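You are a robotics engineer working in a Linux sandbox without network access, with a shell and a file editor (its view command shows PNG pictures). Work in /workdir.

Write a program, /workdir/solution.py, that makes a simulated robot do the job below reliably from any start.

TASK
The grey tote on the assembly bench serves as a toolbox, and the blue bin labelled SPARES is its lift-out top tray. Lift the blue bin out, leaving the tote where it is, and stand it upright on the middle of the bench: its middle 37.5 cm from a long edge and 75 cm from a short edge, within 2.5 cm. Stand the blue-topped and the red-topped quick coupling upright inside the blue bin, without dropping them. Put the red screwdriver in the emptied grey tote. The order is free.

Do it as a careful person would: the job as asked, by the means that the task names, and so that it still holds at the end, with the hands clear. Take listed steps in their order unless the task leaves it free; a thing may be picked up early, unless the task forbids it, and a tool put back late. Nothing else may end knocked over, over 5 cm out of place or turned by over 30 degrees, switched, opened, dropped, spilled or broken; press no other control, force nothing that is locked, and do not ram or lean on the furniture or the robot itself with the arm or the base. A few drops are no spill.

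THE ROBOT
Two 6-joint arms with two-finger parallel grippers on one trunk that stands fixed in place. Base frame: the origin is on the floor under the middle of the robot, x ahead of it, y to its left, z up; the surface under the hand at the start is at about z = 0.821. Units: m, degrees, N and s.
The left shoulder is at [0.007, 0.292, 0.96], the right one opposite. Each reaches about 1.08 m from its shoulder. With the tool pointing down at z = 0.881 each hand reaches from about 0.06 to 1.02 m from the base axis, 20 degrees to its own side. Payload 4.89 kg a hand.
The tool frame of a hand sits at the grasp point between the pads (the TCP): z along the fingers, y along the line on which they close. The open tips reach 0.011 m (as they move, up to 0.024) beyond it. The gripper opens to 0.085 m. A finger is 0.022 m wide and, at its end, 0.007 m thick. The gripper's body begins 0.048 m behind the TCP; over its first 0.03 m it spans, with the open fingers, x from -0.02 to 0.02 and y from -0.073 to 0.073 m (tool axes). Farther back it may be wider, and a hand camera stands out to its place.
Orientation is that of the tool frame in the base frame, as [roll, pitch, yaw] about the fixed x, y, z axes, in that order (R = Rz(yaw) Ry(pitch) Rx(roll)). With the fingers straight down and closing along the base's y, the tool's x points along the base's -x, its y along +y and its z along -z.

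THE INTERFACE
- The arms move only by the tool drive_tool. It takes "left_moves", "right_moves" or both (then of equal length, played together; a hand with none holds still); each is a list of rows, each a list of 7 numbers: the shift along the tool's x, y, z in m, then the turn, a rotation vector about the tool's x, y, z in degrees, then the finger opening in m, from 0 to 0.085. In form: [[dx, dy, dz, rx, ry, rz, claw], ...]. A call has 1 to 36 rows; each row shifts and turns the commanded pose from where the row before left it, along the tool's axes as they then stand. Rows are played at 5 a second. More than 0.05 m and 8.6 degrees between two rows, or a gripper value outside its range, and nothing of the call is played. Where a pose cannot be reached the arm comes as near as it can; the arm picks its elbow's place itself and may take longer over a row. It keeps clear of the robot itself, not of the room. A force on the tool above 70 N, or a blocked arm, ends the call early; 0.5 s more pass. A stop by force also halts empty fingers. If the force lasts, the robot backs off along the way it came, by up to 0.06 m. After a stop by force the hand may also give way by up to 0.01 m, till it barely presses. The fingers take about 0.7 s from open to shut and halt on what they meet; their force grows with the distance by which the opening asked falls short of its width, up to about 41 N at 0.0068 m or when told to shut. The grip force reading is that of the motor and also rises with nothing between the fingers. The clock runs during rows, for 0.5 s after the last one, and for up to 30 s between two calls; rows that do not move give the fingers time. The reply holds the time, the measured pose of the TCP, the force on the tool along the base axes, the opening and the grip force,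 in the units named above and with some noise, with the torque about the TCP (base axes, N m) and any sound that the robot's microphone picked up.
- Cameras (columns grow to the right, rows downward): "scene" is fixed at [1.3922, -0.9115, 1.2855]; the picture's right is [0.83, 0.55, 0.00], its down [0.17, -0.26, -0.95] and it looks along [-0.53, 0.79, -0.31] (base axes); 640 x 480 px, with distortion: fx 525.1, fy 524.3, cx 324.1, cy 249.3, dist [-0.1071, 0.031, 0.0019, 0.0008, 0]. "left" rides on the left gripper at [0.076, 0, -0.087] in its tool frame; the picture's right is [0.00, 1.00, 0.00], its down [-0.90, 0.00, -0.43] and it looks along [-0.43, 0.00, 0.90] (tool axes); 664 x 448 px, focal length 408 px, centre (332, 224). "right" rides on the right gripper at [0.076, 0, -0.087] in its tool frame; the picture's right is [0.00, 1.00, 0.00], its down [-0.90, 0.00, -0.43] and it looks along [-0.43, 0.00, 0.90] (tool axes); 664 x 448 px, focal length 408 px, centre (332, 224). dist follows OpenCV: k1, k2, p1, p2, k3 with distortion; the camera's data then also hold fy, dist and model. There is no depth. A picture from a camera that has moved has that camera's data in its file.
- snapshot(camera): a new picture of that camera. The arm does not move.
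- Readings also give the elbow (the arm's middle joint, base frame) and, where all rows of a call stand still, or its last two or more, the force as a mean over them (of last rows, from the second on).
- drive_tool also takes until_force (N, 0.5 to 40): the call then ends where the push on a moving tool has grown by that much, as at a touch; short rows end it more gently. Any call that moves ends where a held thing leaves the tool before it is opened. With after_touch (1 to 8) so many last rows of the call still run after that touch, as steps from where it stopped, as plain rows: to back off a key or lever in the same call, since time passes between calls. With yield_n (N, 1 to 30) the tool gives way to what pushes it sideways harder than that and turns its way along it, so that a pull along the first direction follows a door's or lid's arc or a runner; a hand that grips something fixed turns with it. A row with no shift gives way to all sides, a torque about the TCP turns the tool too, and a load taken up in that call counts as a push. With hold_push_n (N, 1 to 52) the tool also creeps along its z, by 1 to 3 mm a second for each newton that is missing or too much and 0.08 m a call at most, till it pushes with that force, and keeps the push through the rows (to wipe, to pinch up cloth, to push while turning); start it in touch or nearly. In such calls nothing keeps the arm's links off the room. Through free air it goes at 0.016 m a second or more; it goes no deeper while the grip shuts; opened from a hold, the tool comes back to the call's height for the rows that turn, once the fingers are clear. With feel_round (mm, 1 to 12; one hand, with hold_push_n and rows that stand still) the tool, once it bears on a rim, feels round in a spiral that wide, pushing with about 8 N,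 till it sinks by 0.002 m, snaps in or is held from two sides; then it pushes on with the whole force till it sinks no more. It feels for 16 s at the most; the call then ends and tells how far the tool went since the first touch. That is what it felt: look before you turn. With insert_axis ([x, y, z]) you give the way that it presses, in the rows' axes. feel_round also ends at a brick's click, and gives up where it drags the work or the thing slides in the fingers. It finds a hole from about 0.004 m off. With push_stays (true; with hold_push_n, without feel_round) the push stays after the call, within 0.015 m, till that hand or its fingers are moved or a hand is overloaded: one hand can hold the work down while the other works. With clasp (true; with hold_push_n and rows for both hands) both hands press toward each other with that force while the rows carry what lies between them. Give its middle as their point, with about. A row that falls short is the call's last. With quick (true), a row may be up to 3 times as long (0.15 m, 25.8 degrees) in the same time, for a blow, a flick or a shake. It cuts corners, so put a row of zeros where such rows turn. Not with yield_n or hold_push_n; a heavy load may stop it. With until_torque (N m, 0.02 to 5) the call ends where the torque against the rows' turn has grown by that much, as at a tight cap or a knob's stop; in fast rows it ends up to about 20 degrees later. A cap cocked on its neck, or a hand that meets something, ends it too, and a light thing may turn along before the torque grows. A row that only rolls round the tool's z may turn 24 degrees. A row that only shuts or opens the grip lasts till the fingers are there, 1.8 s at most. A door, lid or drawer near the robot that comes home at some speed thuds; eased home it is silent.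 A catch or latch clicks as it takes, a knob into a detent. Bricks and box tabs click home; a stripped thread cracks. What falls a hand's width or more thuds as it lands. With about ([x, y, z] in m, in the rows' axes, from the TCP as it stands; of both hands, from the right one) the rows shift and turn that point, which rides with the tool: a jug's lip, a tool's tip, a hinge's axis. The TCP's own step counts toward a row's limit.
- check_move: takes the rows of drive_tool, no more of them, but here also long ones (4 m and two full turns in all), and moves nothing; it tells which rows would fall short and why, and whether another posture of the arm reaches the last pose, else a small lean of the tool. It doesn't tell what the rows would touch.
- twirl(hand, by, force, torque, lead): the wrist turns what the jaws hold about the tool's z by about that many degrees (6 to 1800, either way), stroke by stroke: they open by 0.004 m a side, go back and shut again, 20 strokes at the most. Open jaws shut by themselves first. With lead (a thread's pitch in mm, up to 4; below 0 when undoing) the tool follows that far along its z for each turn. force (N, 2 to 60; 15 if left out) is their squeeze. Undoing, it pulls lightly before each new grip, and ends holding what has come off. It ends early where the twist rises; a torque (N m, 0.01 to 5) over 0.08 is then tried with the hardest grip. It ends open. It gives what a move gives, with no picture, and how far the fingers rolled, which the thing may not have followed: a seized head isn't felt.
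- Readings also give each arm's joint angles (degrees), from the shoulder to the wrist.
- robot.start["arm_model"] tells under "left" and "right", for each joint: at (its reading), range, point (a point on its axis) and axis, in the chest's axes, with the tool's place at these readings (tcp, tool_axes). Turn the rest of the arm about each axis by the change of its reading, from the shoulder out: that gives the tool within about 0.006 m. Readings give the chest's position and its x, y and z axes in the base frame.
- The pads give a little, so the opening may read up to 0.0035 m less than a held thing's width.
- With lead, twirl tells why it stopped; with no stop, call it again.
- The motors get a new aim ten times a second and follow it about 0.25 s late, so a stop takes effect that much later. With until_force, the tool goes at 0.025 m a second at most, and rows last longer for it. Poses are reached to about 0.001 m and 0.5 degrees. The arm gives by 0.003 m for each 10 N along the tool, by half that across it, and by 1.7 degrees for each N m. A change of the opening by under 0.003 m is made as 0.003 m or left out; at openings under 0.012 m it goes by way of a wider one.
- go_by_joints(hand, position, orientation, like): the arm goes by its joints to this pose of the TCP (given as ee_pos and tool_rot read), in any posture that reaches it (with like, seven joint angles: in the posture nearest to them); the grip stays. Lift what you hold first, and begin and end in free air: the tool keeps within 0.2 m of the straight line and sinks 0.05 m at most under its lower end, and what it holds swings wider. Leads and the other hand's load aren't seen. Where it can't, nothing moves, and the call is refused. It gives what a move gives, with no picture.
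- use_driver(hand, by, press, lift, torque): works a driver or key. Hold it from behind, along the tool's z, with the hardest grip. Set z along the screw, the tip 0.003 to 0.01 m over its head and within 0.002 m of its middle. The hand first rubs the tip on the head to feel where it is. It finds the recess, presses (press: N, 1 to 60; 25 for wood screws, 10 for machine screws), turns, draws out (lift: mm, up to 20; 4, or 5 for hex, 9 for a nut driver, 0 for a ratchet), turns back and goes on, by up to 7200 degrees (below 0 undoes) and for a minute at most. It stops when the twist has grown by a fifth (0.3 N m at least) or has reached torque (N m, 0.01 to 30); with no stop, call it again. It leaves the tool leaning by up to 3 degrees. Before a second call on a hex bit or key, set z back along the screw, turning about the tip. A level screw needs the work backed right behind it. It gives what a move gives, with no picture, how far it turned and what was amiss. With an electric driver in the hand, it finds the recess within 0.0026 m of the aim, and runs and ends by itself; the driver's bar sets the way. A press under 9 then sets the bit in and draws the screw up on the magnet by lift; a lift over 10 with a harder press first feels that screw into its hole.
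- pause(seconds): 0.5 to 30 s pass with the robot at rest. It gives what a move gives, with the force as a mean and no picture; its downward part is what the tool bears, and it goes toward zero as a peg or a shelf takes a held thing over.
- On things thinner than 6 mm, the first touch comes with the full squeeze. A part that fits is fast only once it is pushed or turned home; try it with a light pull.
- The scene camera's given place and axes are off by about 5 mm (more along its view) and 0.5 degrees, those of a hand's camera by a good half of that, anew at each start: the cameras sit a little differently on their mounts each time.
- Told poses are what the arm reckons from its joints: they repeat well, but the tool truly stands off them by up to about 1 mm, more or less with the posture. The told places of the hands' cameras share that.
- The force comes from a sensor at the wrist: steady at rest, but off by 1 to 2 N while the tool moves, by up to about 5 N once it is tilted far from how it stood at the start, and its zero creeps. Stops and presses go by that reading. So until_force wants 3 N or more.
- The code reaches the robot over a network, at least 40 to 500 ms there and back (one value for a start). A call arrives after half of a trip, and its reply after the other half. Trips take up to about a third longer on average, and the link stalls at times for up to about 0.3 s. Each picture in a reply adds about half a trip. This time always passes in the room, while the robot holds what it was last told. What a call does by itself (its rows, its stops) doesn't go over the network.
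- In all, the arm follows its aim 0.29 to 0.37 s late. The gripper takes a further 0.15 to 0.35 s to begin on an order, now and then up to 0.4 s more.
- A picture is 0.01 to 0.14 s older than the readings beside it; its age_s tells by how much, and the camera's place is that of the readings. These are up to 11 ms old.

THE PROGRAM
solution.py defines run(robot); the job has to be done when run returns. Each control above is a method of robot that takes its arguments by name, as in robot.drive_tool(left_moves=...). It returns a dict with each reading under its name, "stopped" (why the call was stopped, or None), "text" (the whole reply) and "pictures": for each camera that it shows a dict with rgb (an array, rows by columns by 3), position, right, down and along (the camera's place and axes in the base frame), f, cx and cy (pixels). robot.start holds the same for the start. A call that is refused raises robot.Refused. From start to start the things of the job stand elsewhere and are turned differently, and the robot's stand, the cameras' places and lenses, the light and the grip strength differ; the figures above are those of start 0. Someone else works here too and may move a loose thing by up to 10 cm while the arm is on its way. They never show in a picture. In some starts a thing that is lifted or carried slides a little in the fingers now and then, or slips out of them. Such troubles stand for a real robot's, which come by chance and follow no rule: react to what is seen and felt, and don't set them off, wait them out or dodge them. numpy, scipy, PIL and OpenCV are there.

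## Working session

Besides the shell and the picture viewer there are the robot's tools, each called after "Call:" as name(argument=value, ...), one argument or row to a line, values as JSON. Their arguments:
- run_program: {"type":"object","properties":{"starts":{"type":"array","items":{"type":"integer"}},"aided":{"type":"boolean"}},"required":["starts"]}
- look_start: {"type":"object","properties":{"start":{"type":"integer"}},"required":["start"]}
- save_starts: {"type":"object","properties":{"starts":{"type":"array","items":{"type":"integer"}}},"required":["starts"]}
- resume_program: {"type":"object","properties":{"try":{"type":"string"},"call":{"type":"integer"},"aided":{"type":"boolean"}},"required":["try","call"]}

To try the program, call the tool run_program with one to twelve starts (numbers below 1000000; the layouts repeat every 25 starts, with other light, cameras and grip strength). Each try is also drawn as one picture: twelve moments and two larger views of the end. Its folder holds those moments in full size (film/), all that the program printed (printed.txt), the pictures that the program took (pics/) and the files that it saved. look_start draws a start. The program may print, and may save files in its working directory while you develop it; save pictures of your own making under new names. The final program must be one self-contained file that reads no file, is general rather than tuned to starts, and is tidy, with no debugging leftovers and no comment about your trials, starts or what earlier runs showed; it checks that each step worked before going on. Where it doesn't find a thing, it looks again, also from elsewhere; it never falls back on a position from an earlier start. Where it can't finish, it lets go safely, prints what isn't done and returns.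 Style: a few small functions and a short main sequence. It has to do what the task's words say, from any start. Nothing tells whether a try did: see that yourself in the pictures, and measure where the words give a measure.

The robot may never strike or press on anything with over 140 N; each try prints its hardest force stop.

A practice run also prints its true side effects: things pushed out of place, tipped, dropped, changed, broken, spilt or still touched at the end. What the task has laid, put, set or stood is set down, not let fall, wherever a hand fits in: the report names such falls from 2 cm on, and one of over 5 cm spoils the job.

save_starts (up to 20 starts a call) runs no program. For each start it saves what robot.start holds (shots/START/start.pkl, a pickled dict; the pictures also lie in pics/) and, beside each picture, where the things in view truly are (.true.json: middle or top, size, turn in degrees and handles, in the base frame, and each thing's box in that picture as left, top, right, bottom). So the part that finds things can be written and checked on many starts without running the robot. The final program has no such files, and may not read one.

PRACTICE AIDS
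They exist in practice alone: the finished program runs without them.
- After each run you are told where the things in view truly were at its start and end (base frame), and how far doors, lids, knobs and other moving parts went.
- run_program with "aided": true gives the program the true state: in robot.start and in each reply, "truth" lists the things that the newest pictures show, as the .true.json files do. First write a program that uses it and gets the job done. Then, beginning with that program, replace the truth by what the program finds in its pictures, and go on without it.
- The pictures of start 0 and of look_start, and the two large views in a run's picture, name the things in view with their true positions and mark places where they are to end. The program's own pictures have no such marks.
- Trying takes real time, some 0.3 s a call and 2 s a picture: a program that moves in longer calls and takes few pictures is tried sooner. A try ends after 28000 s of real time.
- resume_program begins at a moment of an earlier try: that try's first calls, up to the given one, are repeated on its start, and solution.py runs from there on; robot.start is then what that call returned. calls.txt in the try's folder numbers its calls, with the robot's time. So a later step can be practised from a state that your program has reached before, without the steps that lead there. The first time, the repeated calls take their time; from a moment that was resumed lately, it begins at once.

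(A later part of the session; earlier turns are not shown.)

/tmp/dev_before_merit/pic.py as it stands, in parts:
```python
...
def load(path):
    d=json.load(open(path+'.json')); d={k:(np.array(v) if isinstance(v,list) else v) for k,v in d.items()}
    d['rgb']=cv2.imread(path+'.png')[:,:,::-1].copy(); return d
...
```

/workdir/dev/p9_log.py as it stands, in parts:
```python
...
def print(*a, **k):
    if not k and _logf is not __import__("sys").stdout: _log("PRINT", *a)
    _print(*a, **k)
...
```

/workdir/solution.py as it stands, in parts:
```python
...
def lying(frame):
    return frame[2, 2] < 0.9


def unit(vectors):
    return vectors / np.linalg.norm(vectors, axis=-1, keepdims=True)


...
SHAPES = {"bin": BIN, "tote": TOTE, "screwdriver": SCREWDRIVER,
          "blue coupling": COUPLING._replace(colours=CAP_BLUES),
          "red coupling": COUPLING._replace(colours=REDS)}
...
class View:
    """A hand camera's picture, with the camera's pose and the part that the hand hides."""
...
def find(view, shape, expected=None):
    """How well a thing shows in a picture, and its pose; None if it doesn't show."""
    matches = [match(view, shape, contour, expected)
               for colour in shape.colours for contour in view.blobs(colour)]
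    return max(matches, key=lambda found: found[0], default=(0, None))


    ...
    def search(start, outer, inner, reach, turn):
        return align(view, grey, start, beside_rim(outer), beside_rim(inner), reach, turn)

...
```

View /workdir/dev/final_ends.png

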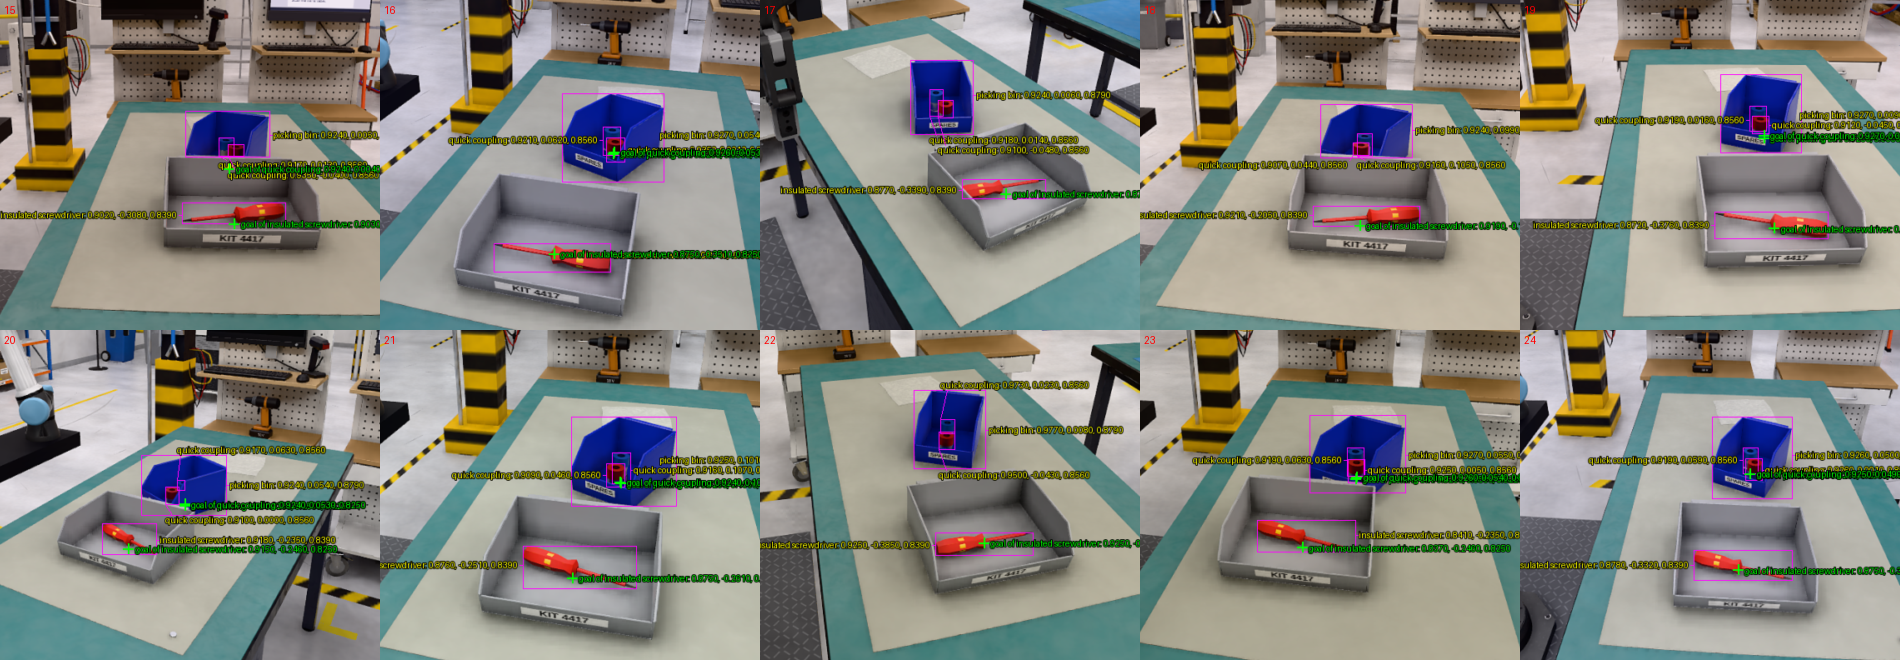

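```bash
cd /workdir && cat runs/019_start15/pics/003_left.json | head -30 | tr -d '\n '; echo; python - <<'E'
import glob, json, re, numpy as np
from PIL import Image
import solution as S
for s,name in ((15,'red coupling'),(16,'red coupling'),(17,'red coupling'),(20,'blue coupling')):
    print('start',s,name)
    d=f'runs/019_start{s}'
    T={int(l.split()[0]):float(l.split()[1]) for l in open(d+'/calls.txt') if l[0].isdigit()}
    for f in sorted(glob.glob(d+'/pics/*.png')):
        n,cam=re.search(r'(\d+)_(\w+)\.png',f).groups(); n=int(n)
        if cam=='scene' or n==0: continue
        p=json.load(open(f[:-4]+'.json')); p['rgb']=np.array(Image.open(f).convert('RGB'))
        r,dn,al,pos=(np.array(p[k]) for k in ('right','down','along','position'))
        z=S.unit(0.90*al-0.43*dn); x=S.unit(-0.43*al-0.90*dn)
        tool=np.eye(4); tool[:3,:3]=np.c_[x,r,z]; tool[:3,3]=pos-0.076*x+0.087*z
        v=S.View(p,np.eye(4),tool,0.08)
        m,fr=S.find(v,S.SHAPES[name])
        print(f'  {n:3d} t{T[n]:5.0f} {cam[0]} tcp',(tool[:3,3]*1000).round(), '' if fr is None else f'-> {(fr[:2,3]*1000).round()} m{m:.2f}'+(' lying' if S.lying(fr) else ''))
        if T[n]>(300 if s==15 else 260) : break
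E
```

```text
{"position":[0.5048,0.4194,1.3856],"right":[0.0004,1.0,-0.001],"down":[0.9024,-0.0,0.4308],"along":[0.4308,-0.0011,-0.9024],"f":408.2,"cx":332.0,"cy":224.0,"age_s":0.035}
start 15 red coupling
    3 t    5 l tcp [ 581.  419. 1299.] 
    7 t   15 r tcp [ 579. -310. 1299.] -> [891. 148.] m0.97
   10 t   28 r tcp [ 896. -315. 1127.] 
   14 t   37 l tcp [ 880.  139. 1123.] -> [900. 150.] m0.96
   18 t   48 l tcp [900. 150. 935.] 
   22 t   56 l tcp [ 582.  421. 1300.] 
   26 t   73 r tcp [ 579. -310. 1300.] -> [877.  76.] m0.96
   29 t   82 r tcp [ 897. -315. 1132.] 
   33 t   89 l tcp [ 866.   71. 1126.] -> [886.  77.] m0.97
   37 t   99 l tcp [885.  78. 935.] -> [885.  76.] m0.97
   40 t  104 l tcp [885.  77. 885.] -> [886.  76.] m0.93
   44 t  115 l tcp [ 885.   77. 1026.] 
   46 t  119 l tcp [ 682.    4. 1026.] 
   50 t  132 l tcp [684.   3. 911.] 
   56 t  141 l tcp [ 665.   -0. 1126.] -> [684.   0.] m0.98
   60 t  151 r tcp [ 730.  -61. 1128.] -> [681.  -1.] m0.97
   64 t  158 r tcp [767. -46. 899.] -> [682.   0.] m0.98
   67 t  169 r tcp [767. -45. 849.] 
   70 t  176 r tcp [768. -45. 989.] -> [682.   1.] m0.98
   73 t  182 r tcp [ 717. -112.  989.] -> [681.  -0.] m0.98
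   76 t  186 r tcp [ 718. -111.  875.] 
   82 t  202 r tcp [ 695. -132. 1128.] -> [678.  -0.] m0.97
   85 t  211 r tcp [ 899. -285. 1132.] 
   89 t  235 r tcp [ 831. -296.  973.] 
   91 t  238 r tcp [ 833. -295.  923.] 
   95 t  245 r tcp [ 832. -294. 1063.] 
   97 t  247 r tcp [ 859.   32. 1061.] 
  101 t  258 r tcp [858.  32. 945.] 
  107 t  269 r tcp [ 901.  -33. 1125.] -> [758. -83.] m0.81
  110 t  289 l tcp [ 810.  136. 1125.] -> [688.   5.] m0.98
  114 t  301 l tcp [817. 154. 935.] 
start 16 red coupling
    3 t    5 l tcp [ 581.  420. 1299.] -> [779. 106.] m0.97
    7 t   16 r tcp [ 579. -312. 1300.] -> [781. 114.] m0.89
   10 t   28 r tcp [ 877. -369. 1128.] 
   13 t   35 r tcp [ 873. -369. 1131.] 
   17 t   43 r tcp [ 806. -352.  973.] 
   19 t   48 r tcp [ 805. -350.  923.] 
   23 t   56 r tcp [ 804. -351. 1062.] 
   26 t   65 r tcp [ 843.   71. 1062.] -> [778. 101.] m0.96
   30 t   69 r tcp [860.  79. 945.] 
   37 t  108 r tcp [ 899.   19. 1125.] 
   39 t  112 r tcp [ 729.  -31. 1128.] -> [779. 102.] m0.97
   43 t  118 l tcp [ 732.  -31. 1124.] -> [779. 104.] m0.98
   47 t  129 l tcp [744. -11. 935.] 
   50 t  135 l tcp [743. -11. 886.] 
   54 t  154 l tcp [ 744.  -12. 1025.] 
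   56 t  158 l tcp [ 915.   61. 1029.] -> [783. 106.] m0.85
   60 t  169 l tcp [921.  63. 913.] 
   66 t  181 l tcp [ 909.   77. 1130.] -> [782. 106.] m0.96
   68 t  190 l tcp [ 768.  121. 1127.] -> [780. 106.] m0.97
   72 t  214 l tcp [779. 107. 935.] 
   76 t  225 l tcp [ 581.  421. 1299.] -> [717.  53.] m0.95
   80 t  231 r tcp [ 579. -311. 1299.] -> [718.  60.] m0.91
   82 t  236 r tcp [ 874. -372. 1128.] 
   84 t  241 r tcp [ 899.   -2. 1122.] 
   88 t  253 l tcp [ 715.   34. 1125.] -> [717.  52.] m0.98
   92 t  260 l tcp [718.  55. 935.] -> [719.  52.] m0.94
start 17 red coupling
    3 t    5 l tcp [ 578.  422. 1299.] -> [814. 108.] m0.95
    7 t   16 r tcp [ 581. -310. 1299.] -> [818. 112.] m0.97
   10 t   30 r tcp [ 875. -367. 1127.] 
   13 t   38 r tcp [ 875. -365. 1130.] 
   17 t   48 r tcp [ 807. -347.  973.] 
   19 t   52 r tcp [ 805. -346.  923.] 
   23 t   61 r tcp [ 805. -346. 1063.] 
   26 t   70 r tcp [ 858.   36. 1059.] -> [819. 105.] m0.96
   30 t   83 r tcp [860.  36. 946.] -> [818. 105.] m0.96
   37 t  110 r tcp [ 903.  -28. 1126.] -> [820. 105.] m0.96
   41 t  118 l tcp [ 666.  279. 1125.] 
   45 t  130 l tcp [650. 291. 935.] 
   48 t  137 l tcp [647. 292. 886.] 
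   52 t  155 l tcp [ 648.  292. 1026.] 
   54 t  160 l tcp [ 894.   22. 1030.] -> [815. 104.] m0.79
   58 t  172 l tcp [912.  18. 913.] 
   65 t  193 l tcp [ 887.   50. 1127.] -> [815. 104.] m0.98
   67 t  197 l tcp [ 803.  120. 1127.] -> [815. 105.] m0.96
   71 t  226 l tcp [813. 108. 935.] -> [766.  78.] m0.87
   75 t  234 l tcp [ 579.  422. 1297.] -> [765.  80.] m0.95
   79 t  245 r tcp [ 580. -308. 1300.] -> [768.  84.] m0.98
   81 t  249 r tcp [ 875. -368. 1127.] 
   84 t  256 r tcp [ 905.  -30. 1126.] -> [770.  77.] m0.96
   88 t  267 l tcp [ 760.   59. 1122.] -> [767.  77.] m0.96
start 20 blue coupling
    3 t    4 l tcp [ 579.  421. 1299.] -> [755. 456.] m0.94
    7 t   15 r tcp [ 580. -310. 1299.] 
   10 t   27 r tcp [ 914. -264. 1129.] 
   13 t   35 r tcp [ 911. -262. 1132.] 
   17 t   45 r tcp [ 847. -244.  973.] 
   19 t   49 r tcp [ 847. -243.  924.] 
   23 t   56 r tcp [ 846. -243. 1062.] 
   26 t   65 r tcp [ 842.   73. 1060.] 
   30 t   77 r tcp [861.  81. 945.] 
   37 t  104 r tcp [ 898.   20. 1126.] 
   41 t  116 l tcp [ 770.  443. 1126.] -> [756. 455.] m0.98
   45 t  125 l tcp [753. 454. 936.] 
   50 t  145 l tcp [ 580.  420. 1299.] -> [758. 543.] m0.94
   54 t  156 r tcp [ 580. -310. 1299.] 
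   57 t  162 r tcp [ 912. -263. 1128.] 
   59 t  169 r tcp [ 900.   21. 1125.] 
   63 t  178 l tcp [ 774.  528. 1125.] -> [759. 542.] m0.97
   67 t  185 l tcp [755. 541. 936.] -> [757. 539.] m0.94
   70 t  206 l tcp [754. 542. 886.] -> [758. 538.] m0.97
   73 t  214 l tcp [ 754.  542. 1025.] 
   76 t  221 l tcp [ 913.   65. 1030.] 
   79 t  230 l tcp [915.  67. 914.] 
   85 t  241 l tcp [ 904.   81. 1129.] -> [915.  63.] m0.98
   88 t  252 l tcp [ 837.  246. 1126.] -> [917.  60.] m0.90
   92 t  264 l tcp [849. 236. 936.] 
```

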